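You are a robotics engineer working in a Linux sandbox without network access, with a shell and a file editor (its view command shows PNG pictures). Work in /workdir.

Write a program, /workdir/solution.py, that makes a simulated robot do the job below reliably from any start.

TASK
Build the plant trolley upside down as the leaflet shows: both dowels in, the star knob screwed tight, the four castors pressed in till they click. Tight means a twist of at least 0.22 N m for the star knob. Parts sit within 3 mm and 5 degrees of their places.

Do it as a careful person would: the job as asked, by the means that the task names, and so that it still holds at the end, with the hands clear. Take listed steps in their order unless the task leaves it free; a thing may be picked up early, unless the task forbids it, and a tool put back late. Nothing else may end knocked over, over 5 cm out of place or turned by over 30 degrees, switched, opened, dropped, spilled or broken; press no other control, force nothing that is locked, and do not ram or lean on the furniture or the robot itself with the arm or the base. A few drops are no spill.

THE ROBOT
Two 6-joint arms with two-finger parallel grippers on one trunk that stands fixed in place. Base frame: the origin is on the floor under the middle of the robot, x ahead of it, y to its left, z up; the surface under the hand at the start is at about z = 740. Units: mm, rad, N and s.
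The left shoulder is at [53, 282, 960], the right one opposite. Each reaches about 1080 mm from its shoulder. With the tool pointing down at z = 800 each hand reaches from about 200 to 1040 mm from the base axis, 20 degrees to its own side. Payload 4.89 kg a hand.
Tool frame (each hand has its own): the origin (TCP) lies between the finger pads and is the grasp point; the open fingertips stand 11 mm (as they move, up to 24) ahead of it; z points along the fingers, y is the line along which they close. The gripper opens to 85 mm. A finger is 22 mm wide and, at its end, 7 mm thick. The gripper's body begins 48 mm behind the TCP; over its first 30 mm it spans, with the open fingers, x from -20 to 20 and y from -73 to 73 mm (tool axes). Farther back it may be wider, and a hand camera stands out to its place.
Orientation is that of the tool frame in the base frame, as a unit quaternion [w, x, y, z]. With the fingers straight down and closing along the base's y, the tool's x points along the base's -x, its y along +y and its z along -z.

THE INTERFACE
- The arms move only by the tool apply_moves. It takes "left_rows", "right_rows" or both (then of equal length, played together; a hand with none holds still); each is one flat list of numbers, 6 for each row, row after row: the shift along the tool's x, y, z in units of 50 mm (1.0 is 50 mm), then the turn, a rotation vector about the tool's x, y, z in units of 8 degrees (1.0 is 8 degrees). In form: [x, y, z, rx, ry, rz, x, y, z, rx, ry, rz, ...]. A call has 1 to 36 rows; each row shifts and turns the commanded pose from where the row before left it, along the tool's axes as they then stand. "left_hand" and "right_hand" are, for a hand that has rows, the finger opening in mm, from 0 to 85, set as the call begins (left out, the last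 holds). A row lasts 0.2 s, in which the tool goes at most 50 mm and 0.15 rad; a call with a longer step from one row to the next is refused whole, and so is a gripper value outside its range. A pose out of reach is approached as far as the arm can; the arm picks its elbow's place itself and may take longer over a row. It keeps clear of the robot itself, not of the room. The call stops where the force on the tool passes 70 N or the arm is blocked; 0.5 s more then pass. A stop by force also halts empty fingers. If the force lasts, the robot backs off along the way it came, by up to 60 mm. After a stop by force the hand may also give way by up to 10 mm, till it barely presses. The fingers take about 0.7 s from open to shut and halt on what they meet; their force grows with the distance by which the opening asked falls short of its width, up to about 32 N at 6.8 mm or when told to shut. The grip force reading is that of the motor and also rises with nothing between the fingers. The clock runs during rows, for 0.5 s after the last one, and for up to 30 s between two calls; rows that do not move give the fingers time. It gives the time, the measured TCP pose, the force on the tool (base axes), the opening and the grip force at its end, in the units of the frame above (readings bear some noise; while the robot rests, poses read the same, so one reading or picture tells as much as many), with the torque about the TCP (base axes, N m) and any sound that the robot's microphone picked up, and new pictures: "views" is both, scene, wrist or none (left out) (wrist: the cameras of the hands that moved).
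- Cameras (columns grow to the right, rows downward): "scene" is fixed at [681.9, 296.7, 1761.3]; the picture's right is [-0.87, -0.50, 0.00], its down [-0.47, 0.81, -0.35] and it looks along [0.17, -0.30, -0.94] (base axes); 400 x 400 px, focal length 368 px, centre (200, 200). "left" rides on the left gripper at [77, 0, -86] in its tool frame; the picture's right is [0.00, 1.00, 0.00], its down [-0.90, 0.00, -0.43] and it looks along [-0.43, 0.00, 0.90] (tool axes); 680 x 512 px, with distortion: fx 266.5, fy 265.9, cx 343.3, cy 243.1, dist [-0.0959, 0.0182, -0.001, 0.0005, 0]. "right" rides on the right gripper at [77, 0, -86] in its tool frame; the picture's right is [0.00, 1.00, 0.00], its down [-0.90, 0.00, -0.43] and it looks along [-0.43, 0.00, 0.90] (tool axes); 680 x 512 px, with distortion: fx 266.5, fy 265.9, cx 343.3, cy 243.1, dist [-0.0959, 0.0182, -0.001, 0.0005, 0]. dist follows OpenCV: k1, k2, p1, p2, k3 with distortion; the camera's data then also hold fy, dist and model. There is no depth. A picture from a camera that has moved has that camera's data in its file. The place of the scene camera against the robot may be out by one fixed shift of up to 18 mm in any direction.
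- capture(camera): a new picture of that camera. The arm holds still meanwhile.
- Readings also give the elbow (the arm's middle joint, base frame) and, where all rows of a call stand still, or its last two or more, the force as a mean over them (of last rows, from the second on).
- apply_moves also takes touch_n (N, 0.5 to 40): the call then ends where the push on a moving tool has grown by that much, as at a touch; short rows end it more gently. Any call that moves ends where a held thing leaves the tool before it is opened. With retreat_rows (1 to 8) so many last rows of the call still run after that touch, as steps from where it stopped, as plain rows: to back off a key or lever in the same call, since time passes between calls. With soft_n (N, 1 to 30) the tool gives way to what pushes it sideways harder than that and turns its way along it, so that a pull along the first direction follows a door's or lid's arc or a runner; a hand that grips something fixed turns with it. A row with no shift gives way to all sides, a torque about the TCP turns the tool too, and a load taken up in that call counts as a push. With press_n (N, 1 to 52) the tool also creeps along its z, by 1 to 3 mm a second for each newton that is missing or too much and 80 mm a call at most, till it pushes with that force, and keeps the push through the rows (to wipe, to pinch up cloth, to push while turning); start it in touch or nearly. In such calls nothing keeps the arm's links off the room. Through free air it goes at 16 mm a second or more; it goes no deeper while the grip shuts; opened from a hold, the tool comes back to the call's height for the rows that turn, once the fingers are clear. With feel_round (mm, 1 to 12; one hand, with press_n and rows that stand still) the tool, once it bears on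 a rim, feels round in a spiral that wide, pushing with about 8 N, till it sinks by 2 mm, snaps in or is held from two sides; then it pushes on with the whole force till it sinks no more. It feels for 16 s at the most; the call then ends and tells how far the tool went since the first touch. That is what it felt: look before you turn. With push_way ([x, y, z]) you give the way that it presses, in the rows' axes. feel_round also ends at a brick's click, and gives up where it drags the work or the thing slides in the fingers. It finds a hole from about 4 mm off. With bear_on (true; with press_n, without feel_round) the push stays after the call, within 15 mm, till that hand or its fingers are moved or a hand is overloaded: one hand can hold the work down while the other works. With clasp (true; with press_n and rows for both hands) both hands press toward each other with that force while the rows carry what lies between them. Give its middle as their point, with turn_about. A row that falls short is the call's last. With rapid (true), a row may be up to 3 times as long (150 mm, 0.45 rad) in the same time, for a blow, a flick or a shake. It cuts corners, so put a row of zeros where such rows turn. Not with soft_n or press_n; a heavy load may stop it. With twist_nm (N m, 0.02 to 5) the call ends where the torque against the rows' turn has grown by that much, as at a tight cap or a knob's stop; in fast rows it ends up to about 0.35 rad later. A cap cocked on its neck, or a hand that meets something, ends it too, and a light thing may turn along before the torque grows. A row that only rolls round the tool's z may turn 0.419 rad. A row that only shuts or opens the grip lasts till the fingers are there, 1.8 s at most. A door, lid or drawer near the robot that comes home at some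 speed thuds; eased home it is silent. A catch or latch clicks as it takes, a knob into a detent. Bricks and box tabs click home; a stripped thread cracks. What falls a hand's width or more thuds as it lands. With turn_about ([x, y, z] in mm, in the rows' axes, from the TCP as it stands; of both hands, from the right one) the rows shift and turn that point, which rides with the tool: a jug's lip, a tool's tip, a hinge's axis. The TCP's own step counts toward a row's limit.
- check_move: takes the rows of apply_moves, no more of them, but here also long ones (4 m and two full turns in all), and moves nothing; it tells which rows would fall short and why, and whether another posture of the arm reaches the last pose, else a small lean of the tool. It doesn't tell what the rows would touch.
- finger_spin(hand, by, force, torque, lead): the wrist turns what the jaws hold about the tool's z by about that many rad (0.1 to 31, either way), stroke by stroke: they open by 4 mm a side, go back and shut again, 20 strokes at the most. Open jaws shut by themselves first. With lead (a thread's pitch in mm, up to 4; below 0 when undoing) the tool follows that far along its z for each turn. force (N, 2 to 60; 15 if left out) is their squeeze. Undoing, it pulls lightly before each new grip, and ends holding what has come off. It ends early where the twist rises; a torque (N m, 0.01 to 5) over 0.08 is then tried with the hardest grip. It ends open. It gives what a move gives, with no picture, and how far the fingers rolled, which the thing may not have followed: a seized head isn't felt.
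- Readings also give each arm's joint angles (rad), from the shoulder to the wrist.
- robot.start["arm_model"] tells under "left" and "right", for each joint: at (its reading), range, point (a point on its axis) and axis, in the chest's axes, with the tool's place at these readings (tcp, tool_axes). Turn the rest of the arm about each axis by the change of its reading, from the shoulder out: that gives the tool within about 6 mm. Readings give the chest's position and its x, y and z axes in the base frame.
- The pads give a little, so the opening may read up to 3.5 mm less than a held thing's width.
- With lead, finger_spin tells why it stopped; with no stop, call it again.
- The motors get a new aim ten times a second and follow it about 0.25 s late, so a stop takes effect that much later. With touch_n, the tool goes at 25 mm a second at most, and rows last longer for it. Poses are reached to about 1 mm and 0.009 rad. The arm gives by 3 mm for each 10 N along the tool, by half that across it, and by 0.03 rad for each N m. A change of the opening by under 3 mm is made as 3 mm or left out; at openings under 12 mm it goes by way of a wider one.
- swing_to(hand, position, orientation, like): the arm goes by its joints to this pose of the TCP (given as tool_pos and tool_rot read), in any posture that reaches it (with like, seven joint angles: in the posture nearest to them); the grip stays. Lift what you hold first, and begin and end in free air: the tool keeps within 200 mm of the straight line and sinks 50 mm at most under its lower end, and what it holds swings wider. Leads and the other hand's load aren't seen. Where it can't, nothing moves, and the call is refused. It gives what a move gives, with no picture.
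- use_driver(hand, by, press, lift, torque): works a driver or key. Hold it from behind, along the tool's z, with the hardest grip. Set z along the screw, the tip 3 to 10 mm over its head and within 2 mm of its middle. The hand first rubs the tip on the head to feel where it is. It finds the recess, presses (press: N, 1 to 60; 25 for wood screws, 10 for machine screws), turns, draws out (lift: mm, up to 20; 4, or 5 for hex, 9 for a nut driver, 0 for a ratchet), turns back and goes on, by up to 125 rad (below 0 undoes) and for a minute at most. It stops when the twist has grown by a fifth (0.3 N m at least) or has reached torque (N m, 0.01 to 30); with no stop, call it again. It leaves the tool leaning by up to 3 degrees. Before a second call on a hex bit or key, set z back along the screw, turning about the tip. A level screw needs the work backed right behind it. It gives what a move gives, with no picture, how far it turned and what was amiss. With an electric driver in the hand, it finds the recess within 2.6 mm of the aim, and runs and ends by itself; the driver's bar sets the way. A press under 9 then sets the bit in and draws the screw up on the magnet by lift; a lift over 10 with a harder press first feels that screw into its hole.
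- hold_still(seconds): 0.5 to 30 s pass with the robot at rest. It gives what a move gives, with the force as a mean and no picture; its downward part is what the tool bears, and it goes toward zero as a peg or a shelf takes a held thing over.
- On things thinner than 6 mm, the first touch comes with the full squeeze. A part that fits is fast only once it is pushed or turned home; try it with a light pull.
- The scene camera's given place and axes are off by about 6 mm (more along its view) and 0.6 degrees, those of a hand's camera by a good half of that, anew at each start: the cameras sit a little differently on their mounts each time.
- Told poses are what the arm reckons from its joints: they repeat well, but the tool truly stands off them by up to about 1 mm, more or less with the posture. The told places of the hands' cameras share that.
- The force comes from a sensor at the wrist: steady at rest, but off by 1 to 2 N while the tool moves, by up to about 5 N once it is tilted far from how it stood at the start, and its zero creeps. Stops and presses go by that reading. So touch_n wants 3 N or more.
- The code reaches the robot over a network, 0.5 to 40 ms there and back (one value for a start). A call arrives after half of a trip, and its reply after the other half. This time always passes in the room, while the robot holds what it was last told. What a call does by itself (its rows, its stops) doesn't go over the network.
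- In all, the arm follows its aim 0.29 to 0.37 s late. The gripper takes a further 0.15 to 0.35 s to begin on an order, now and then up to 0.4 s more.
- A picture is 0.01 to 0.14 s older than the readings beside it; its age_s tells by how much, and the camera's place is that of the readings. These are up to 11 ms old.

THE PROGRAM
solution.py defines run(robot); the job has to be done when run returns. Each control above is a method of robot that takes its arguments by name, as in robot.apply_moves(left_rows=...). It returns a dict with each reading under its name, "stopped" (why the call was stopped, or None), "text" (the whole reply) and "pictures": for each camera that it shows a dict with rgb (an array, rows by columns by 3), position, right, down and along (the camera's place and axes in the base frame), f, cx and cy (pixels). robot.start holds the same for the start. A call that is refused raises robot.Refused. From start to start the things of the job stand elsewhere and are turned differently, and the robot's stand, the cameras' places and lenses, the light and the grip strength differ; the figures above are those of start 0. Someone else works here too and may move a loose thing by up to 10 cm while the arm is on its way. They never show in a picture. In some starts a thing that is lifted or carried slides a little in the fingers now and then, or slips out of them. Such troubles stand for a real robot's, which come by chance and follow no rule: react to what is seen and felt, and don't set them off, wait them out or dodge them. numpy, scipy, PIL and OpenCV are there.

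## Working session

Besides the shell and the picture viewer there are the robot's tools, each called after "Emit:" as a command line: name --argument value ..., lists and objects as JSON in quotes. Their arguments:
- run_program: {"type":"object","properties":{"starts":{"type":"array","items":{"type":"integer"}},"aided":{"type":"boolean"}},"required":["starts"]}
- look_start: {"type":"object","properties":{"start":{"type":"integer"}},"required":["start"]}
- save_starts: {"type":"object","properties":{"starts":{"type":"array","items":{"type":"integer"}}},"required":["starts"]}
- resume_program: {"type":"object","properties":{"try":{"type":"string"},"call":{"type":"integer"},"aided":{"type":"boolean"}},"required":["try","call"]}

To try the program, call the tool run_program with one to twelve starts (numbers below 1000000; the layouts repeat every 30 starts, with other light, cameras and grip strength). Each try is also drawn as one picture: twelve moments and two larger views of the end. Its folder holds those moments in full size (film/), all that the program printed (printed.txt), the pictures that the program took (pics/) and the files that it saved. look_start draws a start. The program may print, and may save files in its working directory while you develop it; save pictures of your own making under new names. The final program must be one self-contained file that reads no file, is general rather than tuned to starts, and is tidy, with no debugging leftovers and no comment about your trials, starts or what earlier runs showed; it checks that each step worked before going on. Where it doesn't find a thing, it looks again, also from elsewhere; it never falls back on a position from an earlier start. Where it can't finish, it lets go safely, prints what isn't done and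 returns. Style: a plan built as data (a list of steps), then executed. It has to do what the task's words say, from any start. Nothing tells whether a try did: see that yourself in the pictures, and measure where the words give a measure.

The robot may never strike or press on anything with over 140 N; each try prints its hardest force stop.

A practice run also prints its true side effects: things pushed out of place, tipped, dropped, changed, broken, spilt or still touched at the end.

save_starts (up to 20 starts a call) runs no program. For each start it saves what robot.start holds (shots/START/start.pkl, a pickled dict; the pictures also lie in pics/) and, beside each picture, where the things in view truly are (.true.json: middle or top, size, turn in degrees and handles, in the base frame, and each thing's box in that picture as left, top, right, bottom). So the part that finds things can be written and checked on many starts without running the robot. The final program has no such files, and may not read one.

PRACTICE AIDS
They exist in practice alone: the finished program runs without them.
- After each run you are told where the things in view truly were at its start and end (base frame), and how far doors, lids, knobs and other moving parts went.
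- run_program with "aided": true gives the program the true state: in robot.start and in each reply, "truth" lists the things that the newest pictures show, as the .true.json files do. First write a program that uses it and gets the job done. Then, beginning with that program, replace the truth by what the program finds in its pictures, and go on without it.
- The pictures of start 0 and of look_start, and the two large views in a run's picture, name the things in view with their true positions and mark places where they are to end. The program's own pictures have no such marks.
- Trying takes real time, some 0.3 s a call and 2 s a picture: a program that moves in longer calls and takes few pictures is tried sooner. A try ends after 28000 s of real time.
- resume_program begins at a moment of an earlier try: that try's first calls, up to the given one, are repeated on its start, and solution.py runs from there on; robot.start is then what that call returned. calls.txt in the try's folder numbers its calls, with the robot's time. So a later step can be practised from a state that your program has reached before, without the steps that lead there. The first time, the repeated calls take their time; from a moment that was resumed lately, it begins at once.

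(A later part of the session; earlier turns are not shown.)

```bash
cd /workdir; cat src/a_geometry.py src/b_shapes.py src/c_parts.py
```

```text
"""Builds the plant trolley upside down: dowels, crossed battens, star knob, castors.

Each part is found by fitting its shape to the hand cameras' pictures. The plan at the end of
the file says where each part goes and how it is made fast there. Units: mm, N, degrees.
"""
from dataclasses import dataclass, replace
from functools import cached_property, lru_cache
from itertools import product

import cv2
import numpy as np
from scipy.ndimage import maximum_filter
from scipy.spatial import ConvexHull
from scipy.spatial.transform import Rotation

TABLE = 740.0
ALONG, ACROSS, UP = np.eye(3)


class Trouble(Exception):
    """A step did not work out; the message says what was seen or felt."""


# ------------------------------------------------------------------ geometry

def norm(vectors):
    return np.linalg.norm(vectors, axis=-1)


def unit(vectors):
    return vectors / (norm(vectors)[..., None] + 1e-12)


def wrap(angle, period=360.0):
    return (angle + period / 2) % period - period / 2


def shift(*offset):
    """Poses are 4 x 4 matrices; this one only moves."""
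    pose = np.eye(4)
    pose[:3, 3] = np.ravel(offset)
    return pose


def turn(vector):
    """The pose that turns by this rotation vector, given in degrees."""
    pose = np.eye(4)
    pose[:3, :3] = cv2.Rodrigues(np.radians(np.asarray(vector, float)))[0]
    return pose


def raised(pose, height):
    return shift(0, 0, height) @ pose


def turn_about(point, vector):
    return shift(point) @ turn(vector) @ shift(-point)


def turn_of(pose):
    return Rotation.from_matrix(pose[:3, :3]).as_rotvec(degrees=True)


def place(pose):
    return pose[..., :3, 3]


def carry(pose, points):
    return points @ np.swapaxes(pose[..., :3, :3], -1, -2) + place(pose)[..., None, :]


def inverse(pose):
    return np.linalg.inv(pose)


def bearing(vectors):
    return np.degrees(np.arctan2(vectors[..., 1], vectors[..., 0]))


def tilt_of(pose):
    return np.degrees(np.arccos(np.clip(pose[2, 2], -1, 1)))


def swing_onto(direction, other):
    """The rotation vector of the least turn from one direction to the other."""
    return unit(np.cross(direction, other)) * np.degrees(np.arccos(np.clip(direction @ other, -1, 1)))


def attitude(azimuth, lean):
    """Tool pointing down and leaning toward the azimuth, jaws level, camera in front."""
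    return turn(azimuth * UP) @ turn(-lean * ACROSS) @ turn(180 * ALONG)


# -------------------------------------------------------------------- shapes

def box(xs, ys, zs):
    return np.array(list(product(xs, ys, zs)), float)


def ring(radius, z=0.0, count=24, first=0.0):
    """Points round the z axis; the radius may differ from point to point."""
    angles = np.radians(first + np.arange(count) * 360 / count)
    return np.c_[radius * np.cos(angles), radius * np.sin(angles), np.full(count, z)]


def drum(radius, low, high, count=24, first=0.0):
    return np.vstack([ring(radius, low, count, first), ring(radius, high, count, first)])


def edge(a, b, normals):
    """Marks along a straight edge. A mark is a point, the stretch that it stands for and its two faces' normals."""
    count = int(np.ceil(norm(b - a) ** 0.75 / 1.6))
    return np.array([[a + (b - a) * (i + 0.5) / count, (b - a) / count, *normals] for i in range(count)])


def rim(diameter, pose):
    """Marks round the mouth of a hole whose axis is the pose's z."""
    out = ring(1.0) @ pose[:3, :3].T
    normal = np.tile(pose[:3, 2], (len(out), 1))
    return np.stack([place(pose) + out * diameter / 2, np.cross(normal, out) * np.pi * diameter / len(out), normal, -out], 1)


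class Solid:
    """A convex piece of a shape."""

    def __init__(self, corners):
        hull = ConvexHull(corners)
        self.corners = hull.points[hull.vertices]
        self.faces = np.unique(hull.equations.round(5), axis=0)
        marks = []
        for face, (triangle, neighbours) in enumerate(zip(hull.simplices, hull.neighbors)):
            for k, other in enumerate(neighbours):
                normals = hull.equations[[face, other], :3]
                if other > face and normals[0] @ normals[1] < 0.9999:
                    marks.append(edge(*hull.points[np.delete(triangle, k)], normals))
        self.marks = np.vstack(marks)

    def heights(self, points):
        return self.faces[:, :3] @ points.T + self.faces[:, 3:]

    def hides(self, points, eye, margin):
        """Which of the points have this piece, grown by the margin, between them and the eye."""
        heights = self.heights(points)
        rise = self.heights(eye[None]) - heights + 1e-9
        crossing = (margin - heights) / rise
        return np.where(rise < 0, crossing, 0).max(0, initial=0) < np.where(rise > 0, crossing, 1).min(0, initial=1)


class Shape:
    """A form in its own axes: convex pieces, and the marks that a picture shows of it.

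    Standing upright, it may be sunk in a hole up to the height socket.
    """

    def __init__(self, pieces, marks=(), outlined=True, socket=-np.inf):
        self.solids, self.socket = [Solid(corners) for corners in pieces], socket
        edges = []
        for solid in self.solids:
            buried = [other.heights(solid.marks[:, 0]).max(0) < 0.05 for other in self.solids if other is not solid]
            edges.append(solid.marks[~np.any(buried + [np.zeros(len(solid.marks), bool)], 0)])
        self.points = np.vstack([*pieces, np.vstack(edges)[::4, 0]])
        self.radius = norm(self.points).max()
        self.marks = np.vstack([*marks, *edges] if outlined else marks)


def fingertip(gap):
    """How far the fingers' ends stand ahead of the TCP at this opening."""
    return np.sqrt(57.15 ** 2 - (gap / 2 - 6) ** 2) - 33


@lru_cache
def gripper(gap):
    """The gripper in the tool's axes. Its marks are the borders of the grey strips on the pads."""
    y, z = gap / 2, fingertip(gap)
    finger = [[box((-11, 11), (y, y + 7), (z - 37.5, z))],
              [box((-7.5, 7.5), (y + 7, y + 14), (z - 9,)), box((-7.5, 7.5), (y + 7, y + 19), (z - 44,))],
              [box((-19.5, 19.5), (y + 3, y + 16), (z - 50, z - 43)), box((-19.5, 19.5), (6, 20), (-88,))],
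              [box((-14, 14), (y + 8, y + 36), (z - 54, z - 43)), box((-14, 14), (30, 73), (-95,))]]
    palm = np.vstack([box((-18, 18), (-24, 24), (-48,)), box((-37, 37), (-40, 40), (-100, -75))])
    marks = []
    for side in (-1, 1):
        strip = box((11,), (side * (y + 1.64), side * (y + 6.69)), (z - 37.6, z - 3.7))
        marks += [edge(strip[a], strip[b], (ALONG, UP)) for a, b in ((0, 1), (2, 3), (0, 2), (1, 3)) + ((0, 2), (1, 3)) * 2]
    pieces = [np.vstack(piece) * [1, side, 1] for piece in finger for side in (-1, 1)]
    return Shape(pieces + [palm], marks, outlined=False)


@lru_cache
def hand_points(gap):
    """Points of the gripper, its camera and the wrist, for judging clearance."""
    y, z = gap / 2, fingertip(gap)
    tips = box((-11, -5, 5, 11), (-y - 7, -y, y, y + 7), (z - 10, z - 5, z))
    wrist = [ring(42, z, 12) for z in range(-270, -110, 30)]
    return np.vstack([tips, gripper(gap).points, box((55, 100), (-25, 0, 25), (-115, -75)), *wrist])


# --------------------------------------------------------------------- parts

@dataclass(eq=False)
class Grip:
    tool: np.ndarray        # the tool's pose in the part's axes, with the jaws shut on it
    approach: np.ndarray    # the same before they shut; if they stand askew, they turn the part
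    width: float
    cost: float             # how much less welcome it is than the best grip
    final: bool             # whether the part can be fitted with it, or only moved
    play: float = 20.0      # by so much the open jaws are wider than the part

    @property
    def opening(self):
        return min(round(self.width + self.play), 85)


@dataclass
class Pinch:
    """A way to take a part that lies awkwardly: the jaws close on one of the points, along one of the axes."""
    width: float
    points: list
    axes: list


def grips(rest, point, azimuths, leans, width, behind=0, on_pad=(-11, 0), cost=0.0, final=True):
    """Grips on a part that lies as rest says, with the camera on either side; the first lean is the best.

    The spot on_pad (across, and back from the tip) comes so far behind the point; by default it is
    the pads' lowest corner.
    """
    to_tcp = shift(-on_pad[0], 0, on_pad[1] - fingertip(width))
    found = []
    for azimuth, lean, roll in product(azimuths, leans, (0, 180)):
        spot = shift(point) @ turn(azimuth * UP) @ shift(-behind * ALONG) @ attitude(0, lean)
        tool = inverse(rest) @ spot @ to_tcp @ turn(roll * UP)
        found.append(Grip(tool, tool, width, cost + abs(lean - leans[0]) / 100, final))
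    return found


@dataclass(eq=False)
class Kind:
    """A kind of part. Its origin is the middle of its coloured pieces, and z is up once it is fitted."""
    name: str
    shape: Shape
    colour: tuple       # as seen where the gripper's palm reads 70
    coloured: int       # so many of the shape's first pieces have that colour
    period: int         # degrees about z after which it is the same again
    rests: list         # the ways it can lie on a flat top; it comes in the first
    foot: tuple = (0, 0, 0)     # the point that goes to the place named in the plan
    grips: list = ()
    pinches: list = ()
    twins: list = (np.eye(4),)  # turns that leave it the same, and so give more grips
    lookalikes: list = ()       # moves that leave most of its outline in place, and so may deceive a fit
    leanings: list = ()         # further ways in which it may lie, against an edge
    yaws: list = (0, 180)       # turns about z in which it may be fitted
    lays: list = ()             # how it may be laid down for a change of grip; it settles into the nearest rest
    stroke: float = 0.0         # the hand must be free to turn it so far, clockwise, where it is fitted

    def height(self, rest):
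        return -carry(rest, self.shape.points)[:, 2].min()

    def levelled(self, pose):
        """The pose nearest to this one in which the part lies in one of its rests."""
        ups = np.array([(rest @ twin)[2, :3] for rest in self.rests for twin in self.twins]) @ pose[:3, :3].T
        return turn_about(place(pose), swing_onto(ups[ups[:, 2].argmax()], UP)) @ pose


UPRIGHT, INVERTED, ON_SIDE, ON_OTHER_SIDE = (turn(angle * ALONG) for angle in (0, 180, 90, -90))
ANY_YAW = range(0, 360, 5)


def deck():
    shape = Shape([drum(125 / np.cos(np.pi / 8), -15, 0, 8, 22.5), drum(4, 0, 27)],
                  [rim(10.6, shift(x, 0, 0)) for x in (-60, 60)])
    return Kind("deck", shape, (156, 117, 92), 1, 180, [UPRIGHT])


def dowel():
    lying = turn(-90 * ACROSS)
    return Kind(
        "dowel", Shape([drum(5, -12.8, 12.8)], socket=-2), (205, 176, 118), 1, 10, [UPRIGHT, lying], (0, 0, -13),
        grips=grips(UPRIGHT, UP, [0], [35, 25, 45], 10, behind=3)
        + grips(lying, -4 * UP, [0], [40, 30, 50, 15], 10, behind=7, final=False),
        pinches=[Pinch(10, np.outer((-7, 0, 7), UP), ring(1, count=72)), Pinch(25.8, [np.zeros(3)], [UP])],
        twins=[flip @ turn(yaw * UP) for flip in (UPRIGHT, INVERTED) for yaw in range(0, 360, 10)],
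        yaws=ANY_YAW, lays=[UPRIGHT, lying])


def batten(name, colour, notch_side, holes):
    """It lies along x; holes: {x: diameter}."""
    sides = -20, 20
    pieces = [box((20.3, 120), sides, (-9, 9)), box((-120, -20.3), sides, (-9, 9)),
              box((-20.3, 20.3), sides, (0, -9 * notch_side))]
    rims = [rim(size, face @ shift(x, 0, 0 if x == 0 and side == notch_side else 9))
            for x, size in holes.items() for side, face in ((1, UPRIGHT), (-1, INVERTED))]
    square = (grips(UPRIGHT, -6 * UP, [0, 180], [40, 35, 45, 50, 55], 40, behind=43)
              + grips(UPRIGHT, -6 * UP, [0, 180], [40, 20], 40, cost=0.5, final=False))
    askew = [replace(grip, approach=turn_about(place(grip.tool), slant * UP) @ grip.tool, cost=grip.cost + abs(slant) / 60)
             for grip, slant in product(square, range(-18, 19, 6))]
    on_edge = [grip for rest in (ON_SIDE, ON_OTHER_SIDE) for grip in
               grips(rest, 8 * UP, [0, 180], [10, 25], 18, behind=45, cost=0.5, final=False)]
    along = np.outer((-100, -75, -40, 40, 75, 100), ALONG)
    return Kind(
        name, Shape(pieces, rims), colour, 3, 180, [UPRIGHT, INVERTED, ON_SIDE, ON_OTHER_SIDE], (0, 0, -9),
        grips=askew + on_edge,
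        pinches=[Pinch(40, along, [ACROSS]), Pinch(18, [*along + 10 * ACROSS, *along - 10 * ACROSS], [UP])],
        lookalikes=[shift(x, 0, 0) @ flip for flip in (UPRIGHT, INVERTED) for x in range(-54, 55, 9)],
        lays=[turn(angle * ALONG) for angle in (0, 43, -43, 108, -108)])


def knob():
    outline = ring(17.3 + 3.1 * np.cos(np.radians(np.arange(72) * 30)), count=72)
    lobes = [np.vstack([np.roll(outline, 6 - 12 * k, 0)[[0, 3, 4, 5, 6, 7, 8, 9, 12]], np.zeros(3)]) for k in range(6)]
    shape = Shape([np.vstack([lobe - 6.3 * UP, lobe + 6.3 * UP]) for lobe in lobes] + [drum(11.5, -16.7, -6.3)])
    return Kind(
        "star knob", shape, (84, 84, 85), 7, 60, [UPRIGHT, INVERTED, ON_SIDE, turn(59 * ALONG)], (0, 0, -16.7),
        grips=grips(UPRIGHT, -14 * UP, [0], [45, 50], 35.5, behind=1)
        + grips(UPRIGHT, np.zeros(3), [90], range(0, 360, 15), 40.5, on_pad=(0, 2), cost=0.5, final=False),
        pinches=[Pinch(35.5, [np.zeros(3)], ring(1, count=6, first=30)), Pinch(23, [-12 * UP], ring(1, count=72)),
                 Pinch(23, ring(6, -5.2, 6), [UP])],
        twins=[turn(yaw * UP) for yaw in range(0, 360, 60)], lookalikes=[INVERTED],
        yaws=range(0, 360, 2), lays=[UPRIGHT, INVERTED, ON_SIDE], stroke=60)


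def castor():
    """Its stem points down and its wheel trails along x."""
    foot = np.array([-11, 0, -31])
    legs = [np.vstack([foot + box((-11.5, 13.7), ys, (8.6,)), *(carry(ON_SIDE, ring(8, -y, 6)) for y in ys)])
            for ys in ((9.7, 11.2), (-11.2, -9.7))]
    shape = Shape([carry(ON_SIDE, drum(19.8, -7.6, 7.6, 32)), carry(ON_SIDE, drum(13.1, -7.8, 7.8)), *legs,
                   foot + drum(13.3, 0, 8.6), foot + drum(3, -15, 0, 12)], socket=-32)
    by_fork = (grips(UPRIGHT, foot + [9, 0, 12], [0, 180], [50, 45, 55, 60, 64], 23)
               + grips(UPRIGHT, np.zeros(3), [0], range(0, 360, 15), 23, on_pad=(0, 14), cost=0.7))
    by_tread = [grip for rest, stem in ((ON_SIDE, 90), (ON_OTHER_SIDE, -90)) for grip in
                grips(rest, -10 * UP, [stem], [38, 32, 44], 39.5, behind=4, cost=0.5)
                + grips(rest, -10 * UP, stem + np.array([-25, 25, 155, 180, 205]), [35, 20], 39.5, 3, cost=0.7, final=False)]
    tip, round_stem = foot - 15 * UP, ring(1, count=72)
    rests = [UPRIGHT, ON_SIDE, ON_OTHER_SIDE, turn(58 * ACROSS), turn(-102 * ACROSS)]
    return Kind(
        "castor", shape, (190, 92, 80), 1, 360, rests, foot, grips=by_fork + by_tread,
        pinches=[Pinch(23, [np.zeros(3), foot / 2], [ACROSS]), Pinch(39.5, [np.zeros(3)], carry(ON_SIDE, round_stem)),
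                 Pinch(26.4, [foot + 4 * UP], round_stem), Pinch(6, [foot - 9 * UP], round_stem),
                 Pinch(67.5, [0.3 * tip], [unit(tip)])],
        lookalikes=[flip @ turn(angle * ACROSS) for flip in (UPRIGHT, INVERTED) for angle in range(0, 360, 15)],
        leanings=[turn(angle * ALONG) @ turn(80 * ACROSS) for angle in (-60, -30, 30, 60)],
        yaws=ANY_YAW, lays=rests[1:])


DECK, DOWEL, KNOB, CASTOR = deck(), dowel(), knob(), castor()
LOWER = batten("lower batten", (212, 201, 172), 1, {-100: 8.8, -60: 11.2, 0: 9, 60: 11.2, 100: 8.8})
UPPER = batten("upper batten", (203, 175, 130), -1, {-100: 8.8, 0: 9, 100: 8.8})
MAT_COLOUR, TABLE_COLOUR = (101, 108, 113), (215, 202, 172)


class Thing:
    """A part in the room. Once fitted it rides on its base, and moves with that."""

    def __init__(self, kind, pose, shape=None):
        self.kind, self.shape = kind, shape or kind.shape
        self.base, self.riders, self.own_pose = None, [], pose
        self.support = 0.0      # the share of its marks that the last fit found in the pictures
        self.shown = 0.0        # the weight of all the marks that it looked for

    @property
    def pose(self):
        return self.base.pose @ self.own_pose if self.base else self.own_pose

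    @pose.setter
    def pose(self, pose):
        self.own_pose = inverse(self.base.pose) @ pose if self.base else pose

    @property
    def at(self):
        return place(self.pose)

    def pieces(self):
        return [carry(self.pose, solid.corners) for solid in self.shape.solids]

    def take_on(self, rider):
        rider.base, rider.own_pose = self, inverse(self.pose) @ rider.pose
        self.riders.append(rider)
```

```bash
cd /workdir; cat src/d_vision.py src/e_arms.py
```

```text
# -------------------------------------------------------------------- vision

def paint(canvas, pixels, value):
    cv2.fillConvexPoly(canvas, cv2.convexHull(np.round(pixels * 16).astype(np.int32)), float(value), shift=4)


def tone(rgb):
    """Redness, blueness and brightness, in logarithms."""
    return np.log(np.maximum(rgb, 1)) @ np.float32([[1, 0, 1 / 3], [-1, -1, 1 / 3], [0, 1, 1 / 3]])


def bell(offsets, spread):
    return np.exp(-0.5 * ((offsets / spread) ** 2).sum(-1)).astype(np.float32)


class View:
    """A picture from a hand's camera."""

    def __init__(self, picture, arm):
        self.arm, self.hand = arm, Thing(None, arm.pose, gripper(round(arm.gap)))
        self.told = shift(picture["position"])
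        axes = np.transpose([picture["right"], picture["down"], picture["along"]])
        self.told[:3, :3] = Rotation.from_matrix(axes).as_matrix()
        self.focal = np.array([picture["f"], picture.get("fy", picture["f"])])
        self.centre = np.array([picture["cx"], picture["cy"]])
        self.distortion = picture.get("dist", np.zeros(5))
        self.image = cv2.GaussianBlur(picture["rgb"].astype(np.float32), (0, 0), 0.7)

    @property
    def camera(self):
        return self.told @ self.arm.mount

    def project(self, points):
        camera = self.camera
        x, y, z = np.moveaxis((points - place(camera)) @ camera[:3, :3], -1, 0)
        x, y = x / np.maximum(z, 1.0), y / np.maximum(z, 1.0)
        k1, k2, p1, p2, k3 = self.distortion
        r2 = np.minimum(x * x + y * y, 4.0)
        scale = 1 + r2 * (k1 + r2 * (k2 + r2 * k3)) + 2 * (p2 * x + p1 * y)
        return np.stack([x * scale + p2 * r2, y * scale + p1 * r2], -1) * self.focal + self.centre

    def outline(self, thing, others):
        """The points and tangents of those marks of the thing that this view should show."""
        eye = place(self.camera)
        points, tangents, first, second = np.swapaxes(thing.shape.marks @ thing.pose[:3, :3].T, 0, 1)
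        points = points + thing.at
        facing = [((eye - points) * normals).sum(1) > 0 for normals in (first, second)]
        sharp = (first * second).sum(1) < 0.6
        pixels, size = self.project(points), np.array(self.image.shape[1::-1])
        keep = ((facing[0] != facing[1]) | (sharp & facing[0])) & np.all((pixels > 6) & (pixels < size - 7), 1)
        if tilt_of(thing.pose) < 20:
            keep &= thing.shape.marks[:, 0, 2] > thing.shape.socket
        points, tangents = points[keep], tangents[keep]
        rays, shown = unit(points - eye), np.ones(len(points), bool)
        for cover in {thing, self.hand, *others}:
            offset = cover.at - eye
            near = np.flatnonzero(offset @ offset - (rays @ offset) ** 2 < cover.shape.radius ** 2)
            if len(near):
                local = carry(inverse(cover.pose), np.vstack([eye, points[near]]))
                margin = -0.1 if cover is thing else 0.8
                shown[near] &= ~np.any([solid.hides(local[1:], local[0], margin) for solid in cover.shape.solids], 0)
        return points[shown], tangents[shown]

    def measure(self, points, tangents, window):
        """For each mark: pixels to the nearest edge, that edge's strength, pixels per mm of shift, its weight."""
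        pixels = self.project(points)
        stretches = self.project(points + tangents) - pixels
        normals = unit(stretches) @ [[0, 1], [-1, 0]]
        steps = np.arange(-window - 1, window + 1.1, 0.5)
        grid = (pixels[:, None] + normals[:, None] * steps[:, None]).astype(np.float32)
        profile = cv2.remap(self.image, grid, None, cv2.INTER_CUBIC, borderMode=cv2.BORDER_REPLICATE)
        slope = norm(profile[:, 2:] - profile[:, :-2])
        left, middle, right = slope[:, :-2], slope[:, 1:-1], slope[:, 2:]
        merit = np.sqrt(middle) * np.exp(-(steps[2:-2] / window) ** 2) * ((middle >= left) & (middle > right))
        best = np.arange(len(points)), merit.argmax(1)
        fine = (left - right)[best] / np.minimum((left + right - 2 * middle)[best], -1e-3) / 4
        strength = np.clip((middle[best] - 2.5) / 10, 0, 1) * (merit[best] > 0)
        gain = ((self.project(points + 0.1 * np.eye(3)[:, None]) - pixels) * normals).sum(2).T * 10
        return steps[2:-2][best[1]] + np.clip(fine, -0.3, 0.3), strength, gain, np.minimum(norm(stretches), 7) / 4

    @cached_property
    def tones(self):
        return tone(self.image)

    def match(self, colour):
        """How well each pixel has the colour. The gripper's palm tells the light."""
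        middle = self.image.shape[1] // 2
        palm = np.median(self.image[-70:-10, middle - 30:middle + 30], (0, 1))
        spread = [0.033, 0.05, 0.27] + np.abs(tone(np.array(colour))) * [0.15, 0.1, 0]
        return bell(self.tones - tone(np.minimum(np.array(colour) * palm / 70, 252)), spread)

    @cached_property
    def off_mat(self):
        """How much each pixel differs from the mat as this picture shows it."""
        mat = self.match(MAT_COLOUR) > 0.6
        return 1 - bell(self.tones - np.median(self.tones[mat], 0), [0.04, 0.05, 0.18]) if mat.mean() > 0.01 else 1

    def layers(self, values, known):
        """Two layers: the values where the picture is free of the hand and the known things, and where it is."""
        free = np.ones_like(values)
        for thing in (self.hand, *known):
            for corners in thing.pieces():
                paint(free, self.project(corners), 0)
        free = cv2.erode(free, np.ones((5, 5)))
        return np.dstack([values * free, free])

    def flatten(self, layers, xs, ys, z):
        """The layers as they lie on a level plane, x down the rows."""
        points = np.dstack([*np.meshgrid(xs, ys, indexing="ij"), np.full((len(xs), len(ys)), z)])
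        return cv2.remap(layers, self.project(points).astype(np.float32), None, cv2.INTER_LINEAR)


def leverage(frame, points, gain):
    """Pixels that the points move for each mm along and each degree about the frame's axes."""
    axes = frame[:3, :3]
    return np.c_[gain @ axes, np.radians(np.cross(points - place(frame), gain)) @ axes]


def fit(sightings, slack, others=(), windows=(5, 3, 2, 2), mount_slack=None, nudge=0.0):
    """Moves things till their marks lie on the edges in the pictures, and notes their support.

    sightings: (thing, view) pairs. slack: for each thing that may move, how far it is likely to be
    off (mm along and degrees about the base's axes; the tool's, if it is held). With mount_slack the
    camera's mount is fitted too. The fit begins so far off the first thing's pose as nudge says.
    """
    arm = sightings[0][1].arm
    frames = {thing: arm.pose if thing is arm.load else shift(thing.at) for thing in slack}
    start, mount = {thing: thing.pose for thing in slack}, arm.mount
    spread = np.r_[np.ravel(list(slack.values())), mount_slack or [1e-3] * 6]
    change = np.zeros(len(spread))
    change[:6] = nudge

    def apply():
        moves = [shift(x[:3]) @ turn(x[3:]) for x in change.reshape(-1, 6)]
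        for thing, move in zip(slack, moves):
            thing.pose = frames[thing] @ move @ inverse(frames[thing]) @ start[thing]
        if mount_slack:
            arm.mount = mount @ moves[-1]

    apply()
    for window in windows:
        rows, misses, hits = [np.diag(1 / spread)], [-change / spread], {thing: np.array([0.0, 3.0]) for thing, _ in sightings}
        for thing, view in sightings:
            points, tangents = (np.vstack(column) for column in zip(*(view.outline(part, others) for part in (thing, *thing.riders))))
            if len(points) == 0:
                continue
            miss, strength, gain, length = view.measure(points, tangents, window)
            row = np.zeros((len(points), len(spread)))
            row[:, -6:] = -leverage(view.camera, points, gain)
            if thing in slack:
                first = 6 * list(slack).index(thing)
                row[:, first:first + 6] = leverage(frames[thing], points, gain)
            weight = np.sqrt(length * strength / (1 + (3 * miss / window) ** 2))
            rows.append(row * weight[:, None])
            misses.append(miss * weight)
            hits[thing] += length @ (strength * np.exp(-(miss / 1.3) ** 2)), length.sum()
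        change += np.linalg.lstsq(np.vstack(rows), np.concatenate(misses), rcond=None)[0]
        apply()
    for thing, (found, total) in hits.items():
        thing.support, thing.shown = found / total, total


def refine(thing, views, slack, others):
    """Fits one thing, also from starts some way off; one of those must do clearly better to count."""
    start, results = thing.pose, []
    for nudge in [np.zeros(6)] + [sign * 1.3 * step for step in np.diag(slack) if step.max() > 2.5 for sign in (-1, 1)]:
        thing.pose = start
        fit([(thing, view) for view in views], {thing: slack}, others, (6, 4, 3, 2, 2), nudge=nudge)
        results.append((thing.support - 0.04 * nudge.any(), thing.support, thing.pose))
    _, thing.support, thing.pose = max(results, key=lambda result: result[0])


def mistaken(thing, views, slack, others):
    """Whether one of its lookalike poses explains clearly more of the pictures. The thing is then given that pose."""
    before = thing.pose
    refine(thing, views, slack, others)
    start, results = thing.pose, []
    for index, lookalike in enumerate([np.eye(4), *thing.kind.lookalikes]):
        thing.pose = start @ lookalike
        fit([(thing, view) for view in views], {thing: slack}, others, (5, 3, 2))
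        sunk = carry(thing.pose, thing.shape.points)[:, 2].min() < TABLE - 5
        results.append((-np.inf if sunk else (thing.support - (0.4 if index else 0.32)) * thing.shown, thing.pose))
    best = max(results, key=lambda result: result[0])[1]
    change = inverse(start) @ best
    differs = norm(place(change)) > 5 or norm(turn_of(change)) > 14
    thing.pose = best if differs else before
    return differs


def locate(thing, views, others):
    """Fits a thing that is not held. It is taken to lie level unless the pictures say otherwise."""
    before = Thing(thing.kind, thing.kind.levelled(thing.pose))
    refine(thing, views, [4] * 6, others)
    after = Thing(thing.kind, thing.kind.levelled(thing.pose))
    rest = [other for other in others if other is not thing]
    for level in (before, after):
        fit([(level, view) for view in views], {level: [4, 4, 4, 0.05, 0.05, 4]}, rest, (6, 4, 3, 2, 2))
    level = max(before, after, key=lambda level: level.support)
    if level.support > thing.support - 0.06:
        thing.pose, thing.support = level.pose, level.support


def seat_camera(view):
    """A first correction of the camera's mount, from where the picture shows the open pads."""
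    mounts = [shift(offset) for offset in product(range(-9, 10, 3), range(-9, 10, 3), range(-12, 13, 4))]
    for windows, keep in (((5, 3, 2), 60), ((9, 6, 4, 3, 2, 2), 1)):
        results = []
        for view.arm.mount in mounts:
            fit([(view.hand, view)], {}, windows=windows, mount_slack=[6, 6, 8, 0.01, 0.01, 0.01])
            results.append((view.hand.support, view.arm.mount))
        mounts = [mount for _, mount in sorted(results, key=lambda result: -result[0])[:keep]]
    view.arm.mount = mounts[0]


def stencil(kind, pose, cell):
    """A filter that answers 1 where the kind's colour lies as this pose shows it from above, with none around."""
    half = int(kind.shape.radius / cell) + 4
    inside = np.zeros((2 * half + 1, 2 * half + 1), np.float32)
    for index, corners in sorted(enumerate(Thing(kind, pose).pieces()), key=lambda piece: piece[1][:, 2].max()):
        paint(inside, corners[:, 1::-1] / cell + half, index < kind.coloured)
    around = cv2.dilate(inside, cv2.getStructuringElement(cv2.MORPH_ELLIPSE, (7, 7))) - inside
    return inside / inside.sum() - around / around.sum()


def hunches(kind, rests, views, centre, reach, known):
    """Rough poses, best first, at which the views show the kind's colour in its shape."""
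    cell = np.clip(kind.shape.radius / 25, 1.5, 6)
    xs, ys = (np.arange(-far, far, cell) + middle for far, middle in zip(reach, centre))
    alike = [thing for thing in known if norm(tone(thing.kind.colour) - tone(kind.colour)) < 0.3]
    layers = [view.layers(view.match(kind.colour) * view.off_mat, alike) for view in views]

    @lru_cache
    def plane(z):
        total = sum(view.flatten(layer, xs, ys, z) for view, layer in zip(views, layers))
        return total[..., 0] / (total[..., 1] + 0.3)

    found = []
    for rest in rests:
        period = kind.period if abs(rest[2, 2]) > 0.99 else 360
        poses = [turn(yaw * UP) @ rest for yaw in range(0, period, 4 if kind.shape.radius > 100 else 15)]
        lift = max(corners[:, 2].max() for corners in Thing(kind, rest).pieces()[:kind.coloured]) / 2
        levels = 8 * (round((TABLE + kind.height(rest) + lift) / 8) + np.arange(8))
        scores, heights = [], []
        for pose in poses:
            kernel = stencil(kind, pose, cell)
            stack = np.array([cv2.filter2D(plane(z), -1, kernel, borderType=cv2.BORDER_CONSTANT) for z in levels])
            scores.append(stack.max(0))
            heights.append(stack.argmax(0).astype(np.uint8))
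        scores = np.array(scores)
        for k, i, j in np.argwhere((scores > 0.08) & (scores == maximum_filter(scores, (3, 7, 7), mode="wrap"))):
            found.append((scores[k, i, j], shift(xs[i], ys[j], levels[heights[k][i, j]] - lift) @ poses[k]))
    return sorted(found, key=lambda hunch: -hunch[0])


def search(kind, rests, views, centre, reach, known, tries=16):
    """The best match of the kind within reach (x, y) of the centre, or None."""
    matches, best = [], 0.0
    for score, pose in hunches(kind, rests, views, centre, reach, known)[:tries]:
        thing, weight = Thing(kind, pose), score ** 0.3
        if 0.8 * weight < best:
            break
        best_views = sorted(views, key=lambda view: -len(view.outline(thing, known)[0]) / norm(thing.at - place(view.camera)))[:4]
        fit([(thing, view) for view in best_views], {thing: [6] * 6}, known, (9, 6, 4, 3, 2, 2))
        matches.append((weight, thing, best_views))
        best = max(best, weight * thing.support)
    found = []
    for weight, thing, best_views in sorted(matches, key=lambda match: -match[0] * match[1].support)[:4]:
        if thing.support > 0.25 and weight * thing.support > 0.7 * best:
            mistaken(thing, best_views, [4] * 6, known)
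            locate(thing, best_views, known)
            found += [(weight * thing.support, thing)] * int(thing.support > 0.45)
    return max(found, key=lambda match: match[0])[1] if found else None


# ---------------------------------------------------------------------- arms

STILL = np.zeros(6)


class Arm:
    """One arm: its reach, its last readings and the pose that it was last told (aim)."""

    def __init__(self, robot, side):
        self.robot, self.side = robot, side
        model = robot.start["arm_model"][side]
        points, axes = np.array(model["point"]), np.array(model["axis"])
        self.shoulder = robot.start["chest position"] + points[0] @ robot.start["chest axes"]
        self.offset = (points[5] - points[0]) @ axes[1]
        self.length = norm(np.cross(np.diff(points[[0, 3, 4]], axis=0), axes[1])).sum()
        self.link = abs((points[6] - points[5]) @ axes[5])
        self.hand = (model["tcp"] - points[5]) @ model["tool_axes"][2]
        self.roll_limit = np.degrees(model["range"][6][1])
        self.mount = np.eye(4)      # how the camera stands off its told place
        self.load = self.grip = self.hold = None    # the held thing, its grip and its pose in the tool's axes
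        self.dropped, self.heard = [], ""
        self.read(robot.start)
        self.aim = self.pose

    def read(self, reply):
        def value(name):
            return np.array(reply[f"{self.side}_{name}"], float)
        self.pose = shift(value("tool_pos"))
        self.pose[:3, :3] = Rotation.from_quat(np.roll(value("tool_rot"), -1)).as_matrix()
        self.force, self.torque, self.gap = value("contact_force"), value("ft_torque"), float(value("finger_gap"))
        self.stopped = reply["stopped"]
        self.heard += reply.get("heard") or ""

    def posture(self, tools):
        """For tool poses: the arm's bearing, the reach to spare, the last joint's roll and the wrist's height."""
        pointing = tools[..., :3, 2]
        wrist = place(tools) - self.hand * pointing - self.shoulder
        swing = np.radians(bearing(wrist)) - np.arcsin(np.clip(self.offset / norm(wrist[..., :2]), -1, 1))
        sideways = np.stack([-np.sin(swing), np.cos(swing), 0 * swing], -1)
        link = unit(np.cross(pointing, sideways))
        wrist = wrist - self.link * link
        roll = bearing(np.einsum("...i,...ij->...j", -link, tools[..., :3, :2]))
        return np.degrees(swing), self.length - norm(np.cross(wrist, sideways)), roll, wrist[..., 2] + self.shoulder[2]

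    def strain(self, tools):
        """What it costs to work in these poses: nothing far from every limit, infinite beyond one."""
        _, spare, roll, height = self.posture(tools)
        margins = np.array([(spare - 7) / 30, (self.roll_limit - 2.5 - np.abs(roll)) / 6,
                            (height - TABLE - 80) / 40, (tools[..., 2, 2] + 0.28) / -0.25])
        return np.where(margins.min(0) < 0, np.inf, 0.3 * np.maximum(1 - margins, 0).sum(0))

    def reaches(self, tool):
        _, spare, roll, _ = self.posture(tool)
        return spare > 1.5 and abs(roll) < self.roll_limit - 0.5

    def facing(self, point, angle, lean):
        """An attitude at the point, turned off the arm's own bearing to the side that the wrist is on."""
        roll = self.posture(self.aim)[2]
        side = -np.sign(roll if abs(roll) > 60 else self.shoulder[1])
        return attitude(self.posture(shift(point) @ attitude(0, 0))[0] + side * angle, lean)

    def drawn_in(self, tools):
        """A row of poses, each moved toward the shoulder as far as it and its neighbours need."""
        inward = unit((self.shoulder - place(tools)) * [1, 1, 0])
        steps = np.arange(0, 400, 4)
        trials = np.repeat(tools[None], len(steps), 0)
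        trials[..., :3, 3] += steps[:, None, None] * inward
        needed = steps[(self.posture(trials)[1] > 7).argmax(0)]
        order = np.arange(len(tools))
        tools = tools.copy()
        tools[:, :3, 3] += (needed - 20 * np.abs(order[:, None] - order)).max(1)[:, None] * inward
        return tools

    def route(self, goal):
        """Poses from the aim to the goal, turning the way round that the last joint allows."""
        ends = np.array([self.aim, goal])
        swing, _, roll, _ = self.posture(ends)
        about = np.diff(swing + roll)[0]
        yaw = about + wrap(np.diff(bearing(ends[:, :3, 1]))[0] - about)
        tip = turn_of(inverse(self.aim) @ turn(-yaw * UP) @ goal)
        way = place(goal) - place(self.aim)
        shares = np.linspace(0, 1, 2 + int(max(norm(way) / 35, np.hypot(yaw, norm(tip)) / 7.5)))
        return self.drawn_in(np.array([shift(share * way) @ turn_about(place(self.aim), share * yaw * UP)
                                       @ self.aim @ turn(share * tip) for share in shares]))

    def rows_to(self, goal, step):
        """Rows for a straight move of the aim to the goal. They are rounded as the robot would round them."""
        start, move = self.aim, inverse(self.aim) @ goal
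        way, swing, rows = place(move), turn_of(move), []
        for share in np.linspace(0, 1, 2 + int(max(norm(way) / step, norm(swing) / 8) * 0.98))[1:]:
            row = inverse(self.aim) @ start @ shift(share * way) @ turn(share * swing)
            row = np.r_[place(row), turn_of(row)].round(1)
            self.aim = self.aim @ shift(row[:3]) @ turn(row[3:])
            rows.append(row / [50, 50, 50, 8, 8, 8])
        return rows

    def move(self, *goals, step=45, wait=0, rest=2, jaws=None, **options):
        """Straight through the goals, with still rows before (wait) and after (rest)."""
        rows = [STILL] * wait + [row for goal in goals for row in self.rows_to(goal, step)] + [STILL] * rest
        if jaws is not None:
            options[f"{self.side}_hand"] = float(jaws)
        for first in range(0, len(rows), 36):
            options[f"{self.side}_rows"] = np.ravel(rows[first:first + 36]).tolist()
            self.read(self.robot.apply_moves(**options))
            if self.stopped:
                self.aim = self.pose
                break
        if self.load:
            self.load.pose = self.pose @ self.hold
            if self.gap < self.grip.width - 6 or "left the tool" in (self.stopped or ""):
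                self.dropped.append(self.load)
                self.load = None
                raise Trouble(f"the {self.dropped[-1].kind.name} slipped out of the fingers")

    def deviation(self):
        """How far the measured pose stands off the aim, in mm or about as many degrees."""
        error = inverse(self.aim) @ self.pose
        return max(norm(place(error)), 1.3 * norm(turn_of(error)))

    def trim(self, allowed=0.45):
        """In free air: takes out a deviation that is more than allowed."""
        goal = self.aim
        for _ in range(2):
            if self.deviation() > allowed:
                self.aim = self.pose
                self.move(goal)

    @property
    def push(self):
        """How far the aim lies under the measured pose."""
        return place(self.pose)[2] - place(self.aim)[2]

    @property
    def holds_askew(self):
        """Whether the held thing has slid or swung so far in the fingers that its pose is in doubt."""
        error = self.grip.tool @ self.hold
        return norm(place(error)) > 8 + self.load.shape.radius / 20 or norm(turn_of(error)) > 16

    def ease(self):
        """Takes the downward push off."""
        if self.push > 1:
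            self.move(raised(self.aim, self.push - 0.5), step=8)

    def look(self):
        return View(self.robot.capture(camera=self.side)["pictures"][self.side], self)
```

```bash
cd /workdir; cat src/f_floor.py src/g_planner.py src/i_plan.py
```

```text
# --------------------------------------------------------------------- floor

def disc(radius):
    return cv2.getStructuringElement(cv2.MORPH_ELLIPSE, (2 * round(radius / Floor.CELL) + 1,) * 2)


class Floor:
    """Heights on a grid over the table: those that are known (sure) and those that are feared."""
    CELL = 2.5
    XS, YS = np.arange(200, 1400, CELL), np.arange(-900, 900, CELL)

    def __init__(self):
        self.ground = np.full((len(self.XS), len(self.YS)), TABLE, np.float32)
        self.clutter = self.ground + 60
        self.bare = np.zeros(self.ground.shape, np.uint8)
        self.furnish([])

    def cells(self, points):
        return (points[..., :2] - [self.XS[0], self.YS[0]]) / self.CELL

    def survey(self, views, things, deck):
        """Tells the mat that the deck lies on and the bare table by their colours. Anything else on the mat is a low holder."""
        def plain(colour, z):
            total = sum(view.flatten(view.layers(view.match(colour), things), self.XS, self.YS, z) for view in views)
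            return cv2.morphologyEx(np.uint8(total[..., 0] > 0.2 * total[..., 1] + 0.01), cv2.MORPH_CLOSE, disc(3))

        mat_level = deck.at[2] - DECK.height(UPRIGHT)
        mat = plain(MAT_COLOUR, mat_level)
        patches, under_deck, extent = cv2.morphologyEx(mat, cv2.MORPH_OPEN, disc(5)), np.zeros_like(mat), np.zeros_like(mat)
        paint(under_deck, self.cells(deck.pieces()[0])[:, ::-1], 1)
        labels = cv2.connectedComponents(patches | cv2.dilate(under_deck, disc(15)))[1]
        joined = (patches | under_deck) & np.uint8(labels == labels[under_deck > 0][0])
        paint(extent, cv2.boxPoints(cv2.minAreaRect(cv2.findNonZero(joined))), 1)
        table = cv2.morphologyEx(plain(TABLE_COLOUR, TABLE) & ~extent, cv2.MORPH_OPEN, disc(25))
        self.bare = cv2.morphologyEx(table | extent, cv2.MORPH_CLOSE, disc(20)) & ~extent
        holders = cv2.morphologyEx(extent & ~mat, cv2.MORPH_OPEN, disc(3))
        self.ground = np.where(extent, mat_level, TABLE).astype(np.float32)
        self.clutter = self.ground + np.float32(np.where(extent | self.bare, 17 * holders, 60))

    def furnish(self, things):
        """Puts these things, and no others, on the map."""
        tops = np.zeros_like(self.ground)
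        for corners in sorted((corners for thing in things for corners in thing.pieces()), key=lambda c: c[:, 2].max()):
            paint(tops, self.cells(corners)[:, ::-1], corners[:, 2].max())
        self.sure = np.maximum(self.ground, tops)
        self.feared = np.maximum(self.clutter, cv2.dilate(tops, disc(3)))
        self.shunned = cv2.dilate(self.feared, disc(20))

    def depth(self, heights, points):
        """How far the deepest of the points (along the last axis but one) lies under these heights."""
        i, j = np.moveaxis(np.clip(self.cells(points).round(), 0, np.array(heights.shape) - 1).astype(int), -1, 0)
        return (heights[i, j] - points[..., 2]).max(-1)

    def crowding(self, points):
        return np.maximum(self.depth(self.sure, points), 0) + np.clip(self.depth(self.feared, points) + 1, 0, 40) / 8

    def clearings(self, radius, near):
        """A few places near the point with room for a thing of that radius on the bare table."""
        room = cv2.distanceTransform(self.bare & (self.sure == TABLE), cv2.DIST_L2, 5) * self.CELL
        i, j = np.nonzero(room > min(radius, room.max() - 5))
        places, found = np.c_[self.XS[i], self.YS[j], np.full(len(i), TABLE)], []
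        while len(places) and len(found) < 4 and room.max() > 30:
            found.append(places[norm(places - near).argmin()])
            places = places[norm(places - found[-1]) > 100]
        return found


# ------------------------------------------------------------ choosing grips

@dataclass
class Transfer:
    """One arm takes the thing, which has the pose start, to the pose end: its goal or a place to lay it down."""
    cost: float
    arm: Arm
    grip: Grip
    thing: Thing
    start: np.ndarray
    end: np.ndarray
    final: bool


PAD_SPOTS = {(0, 9): 0.8, (0, 3.5): 1.1, (-8, 3): 1.3, (8, 3): 1.3}     # (across, back from the tip): cost
REGRIP = 2.5    # what it costs to lay a thing down and take it anew


def effort(arm, opening, tools, floor, blind=0.5, failures=()):
    """What it costs to grip in these tool poses; more with slanting jaws, the camera underneath, or like a failure."""
    cost = arm.strain(tools) + blind * (tools[..., 2, 0] < -0.1) + 6 * np.maximum(np.abs(tools[..., 2, 1]) - 0.15, 0)
    reached = np.isfinite(cost)
    cost[reached] += floor.crowding(carry(tools[reached], hand_points(opening)))
    for failure in failures:
        cost += 2 * np.exp(-(((tools - failure) / [0.4, 0.4, 0.4, 20]) ** 2).sum((-1, -2)))
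    return cost


def fitting_effort(arm, grip, goals, stroke, floor):
    if not grip.final:
        return np.full(len(goals), np.inf)
    tools = np.array([goals @ turn(-angle * UP) @ grip.tool for angle in {0, stroke}])
    unbroken = np.ptp(arm.posture(tools)[2], axis=0) < 150
    return np.where(unbroken, effort(arm, grip.opening, tools, floor, blind=3).sum(0), np.inf)


def makeshift_grips(arm, thing, floor, failures):
    """For each of its pinches, the grips that best suit the thing where it lies now. They serve only to move it."""
    hands = np.array([attitude(azimuth, lean) @ turn(tip * ALONG) @ turn(roll * UP) for azimuth, lean, tip, roll in
                      product(range(0, 360, 8), (0, 15, 30, 40, 50, 60), (0, -10, 10), (0, 180))])
    hands = turn(-turn_of(thing.pose)) @ hands
    found = []
    for pinch in thing.kind.pinches:
        axes = np.vstack([pinch.axes, np.negative(pinch.axes)])
        swings = np.array([swing_onto(hand[:3, 1], axes[(axes @ hand[:3, 1]).argmax()]) for hand in hands])
        near = norm(swings) < 15
        askew = np.array([shift(point) @ hand for point in pinch.points for hand in hands[near]]).reshape(-1, 4, 4)
        square = np.array([shift(point) @ turn(swing) @ hand for point in pinch.points
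                           for hand, swing in zip(hands[near], swings[near])]).reshape(-1, 4, 4)
        misfit = np.tile(norm(swings[near]), len(pinch.points)) / 25
        for (across, back), spot_cost in PAD_SPOTS.items():
            to_tcp = shift(-across, 0, back - fingertip(pinch.width))
            x, y, z = np.moveaxis(carry(inverse(square @ to_tcp), thing.shape.points), -1, 0)
            in_the_way = (np.abs(x) < 13) & (z < fingertip(pinch.width) + 1.5) & (np.abs(y) > pinch.width / 2 + 1.2) | (z < -40)
            for play, play_cost in ((20, 0.0), (10, 0.5)):
                grip = Grip(None, None, pinch.width, spot_cost + play_cost, False, play)
                cost = effort(arm, grip.opening, thing.pose @ askew @ to_tcp, floor, failures=failures) + misfit
                cost[in_the_way.any(1)] = np.inf
                found += [replace(grip, tool=square[i] @ to_tcp, approach=askew[i] @ to_tcp, cost=grip.cost + misfit[i])
                          for i in np.argsort(cost)[:3] if np.isfinite(cost[i])]
    return found


def resting_poses(kind, floor, arms):
    """Poses in which a thing of the kind can be laid on the bare table between the arms."""
    spots = floor.clearings(kind.shape.radius + 35, np.mean([arm.shoulder for arm in arms], 0) + 660 * ALONG)
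    return np.reshape([shift(spot + kind.height(lay) * UP) @ turn(yaw * UP) @ lay
                       for spot, lay, yaw in product(spots, kind.lays, range(0, 360, 20))], (-1, 4, 4))


def best_transfer(arms, things, goal, floor, everything, failures):
    """The cheapest first leg that brings one of the things (all of a kind) with its foot to the goal, or None.

    If no grip suits both ends well, the thing is laid on the table, as often as needed, for a change of grip.
    """
    kind = things[0].kind
    twins = np.array(kind.twins)
    goals = np.array([goal @ turn(yaw * UP) @ shift(np.negative(kind.foot)) for yaw in kind.yaws])

    def cheapest(ways, ends, end_costs, final):
        options = []
        for thing in things:
            floor.furnish([other for other in everything if other is not thing])
            starts = thing.pose @ twins
            for (arm, grip), end_cost in zip(ways, end_costs):
                tools = starts @ grip.approach
                cost = effort(arm, grip.opening, tools, floor, failures=failures) + grip.cost
                if np.isfinite(cost.min() + end_cost.min(initial=np.inf)):
                    now, first, last = (arm.posture(poses)[2] for poses in (arm.aim, tools[:, None], ends @ grip.tool))
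                    cost = cost[:, None] + end_cost + np.abs(first - now) / 2000 + np.abs(last - first) / 400
                    i, j = np.unravel_index(cost.argmin(), cost.shape)
                    options.append(Transfer(cost[i, j], arm, grip, thing, starts[i], ends[j], final))
        return sorted(options, key=lambda option: option.cost)[:1]

    ways = list(product(arms, kind.grips))
    floor.furnish(everything)
    fitting = np.array([fitting_effort(arm, grip, goals, kind.stroke, floor) for arm, grip in ways])
    options = cheapest(ways, goals, fitting, True)
    if options and options[0].cost < REGRIP:
        return options[0]

    floor.furnish([other for other in everything if other not in things[:1]])
    ways += [(arm, grip) for arm in arms for grip in makeshift_grips(arm, things[0], floor, failures)]
    floor.furnish(everything)
    lays = resting_poses(kind, floor, arms)
    laying = np.array([effort(arm, grip.opening, lays @ grip.tool, floor) for arm, grip in ways])
    laying = np.minimum(laying, 2 + laying / 10) + REGRIP
    settled = np.reshape([kind.levelled(lay) for lay in lays], (-1, 1, 4, 4))
    taking = np.array([effort(arm, grip.opening, settled @ twins @ grip.tool, floor).min(1) + grip.cost
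                       for arm, grip in ways[:len(fitting)]])
    onward = np.full(len(lays), 12.0)
    for _ in range(3):
        rest_of_way = np.c_[fitting, laying[:len(fitting)] + onward].min(1)
        onward = np.minimum(onward, (taking + rest_of_way[:, None]).min(0))
    options += cheapest(ways, lays, laying + onward, False)
    return min(options, key=lambda option: option.cost, default=None)


# ---------------------------------------------------------------------- plan

@dataclass
class Step:
    name: str
    kind: Kind
    places: list        # for each part: what it is fitted to, and where its foot ends in that part's axes
    entry: float        # so far above that it first meets the work
    fasten: callable
    rest: float = 0.0   # so far above that it rests before it is made fast
    yaw: float = 0.0


PLAN = [
    Step("put in the dowels", DOWEL, [(DECK, (x, 0, -10)) for x in (-60, 60)], 10, Cell.push_home),
    Step("lay the lower batten over stud and dowels", LOWER, [(DECK, (0, 0, 0))], 27, Cell.push_home),
    Step("lay the upper batten across it", UPPER, [(LOWER, (0, 0, -9))], 27, Cell.push_home, yaw=90),
    Step("screw the star knob tight", KNOB, [(DECK, (0, 0, 18))], 9, Cell.screw_tight, rest=7.5),
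    Step("press in the castors", CASTOR, [(batten, (x, 0, 9)) for batten in (LOWER, UPPER) for x in (-100, 100)],
         15, Cell.click_in, rest=3),
]


def run(robot):
    cell = Cell(robot, [step.kind for step in PLAN for _ in step.places])
    to_do = list(PLAN)
    try:
        cell.calibrate()
        cell.survey()
        while to_do:
            cell.carry_out(to_do[0])
            print("done:", to_do.pop(0).name)
    except (Trouble, robot.Refused) as trouble:
        print(f"stopped: {trouble}; not done:", ", ".join(step.name for step in to_do))
        cell.recover()
    for arm in cell.arms:
        try:
            cell.park(arm)
        except (Trouble, robot.Refused) as trouble:
            print(trouble)
```

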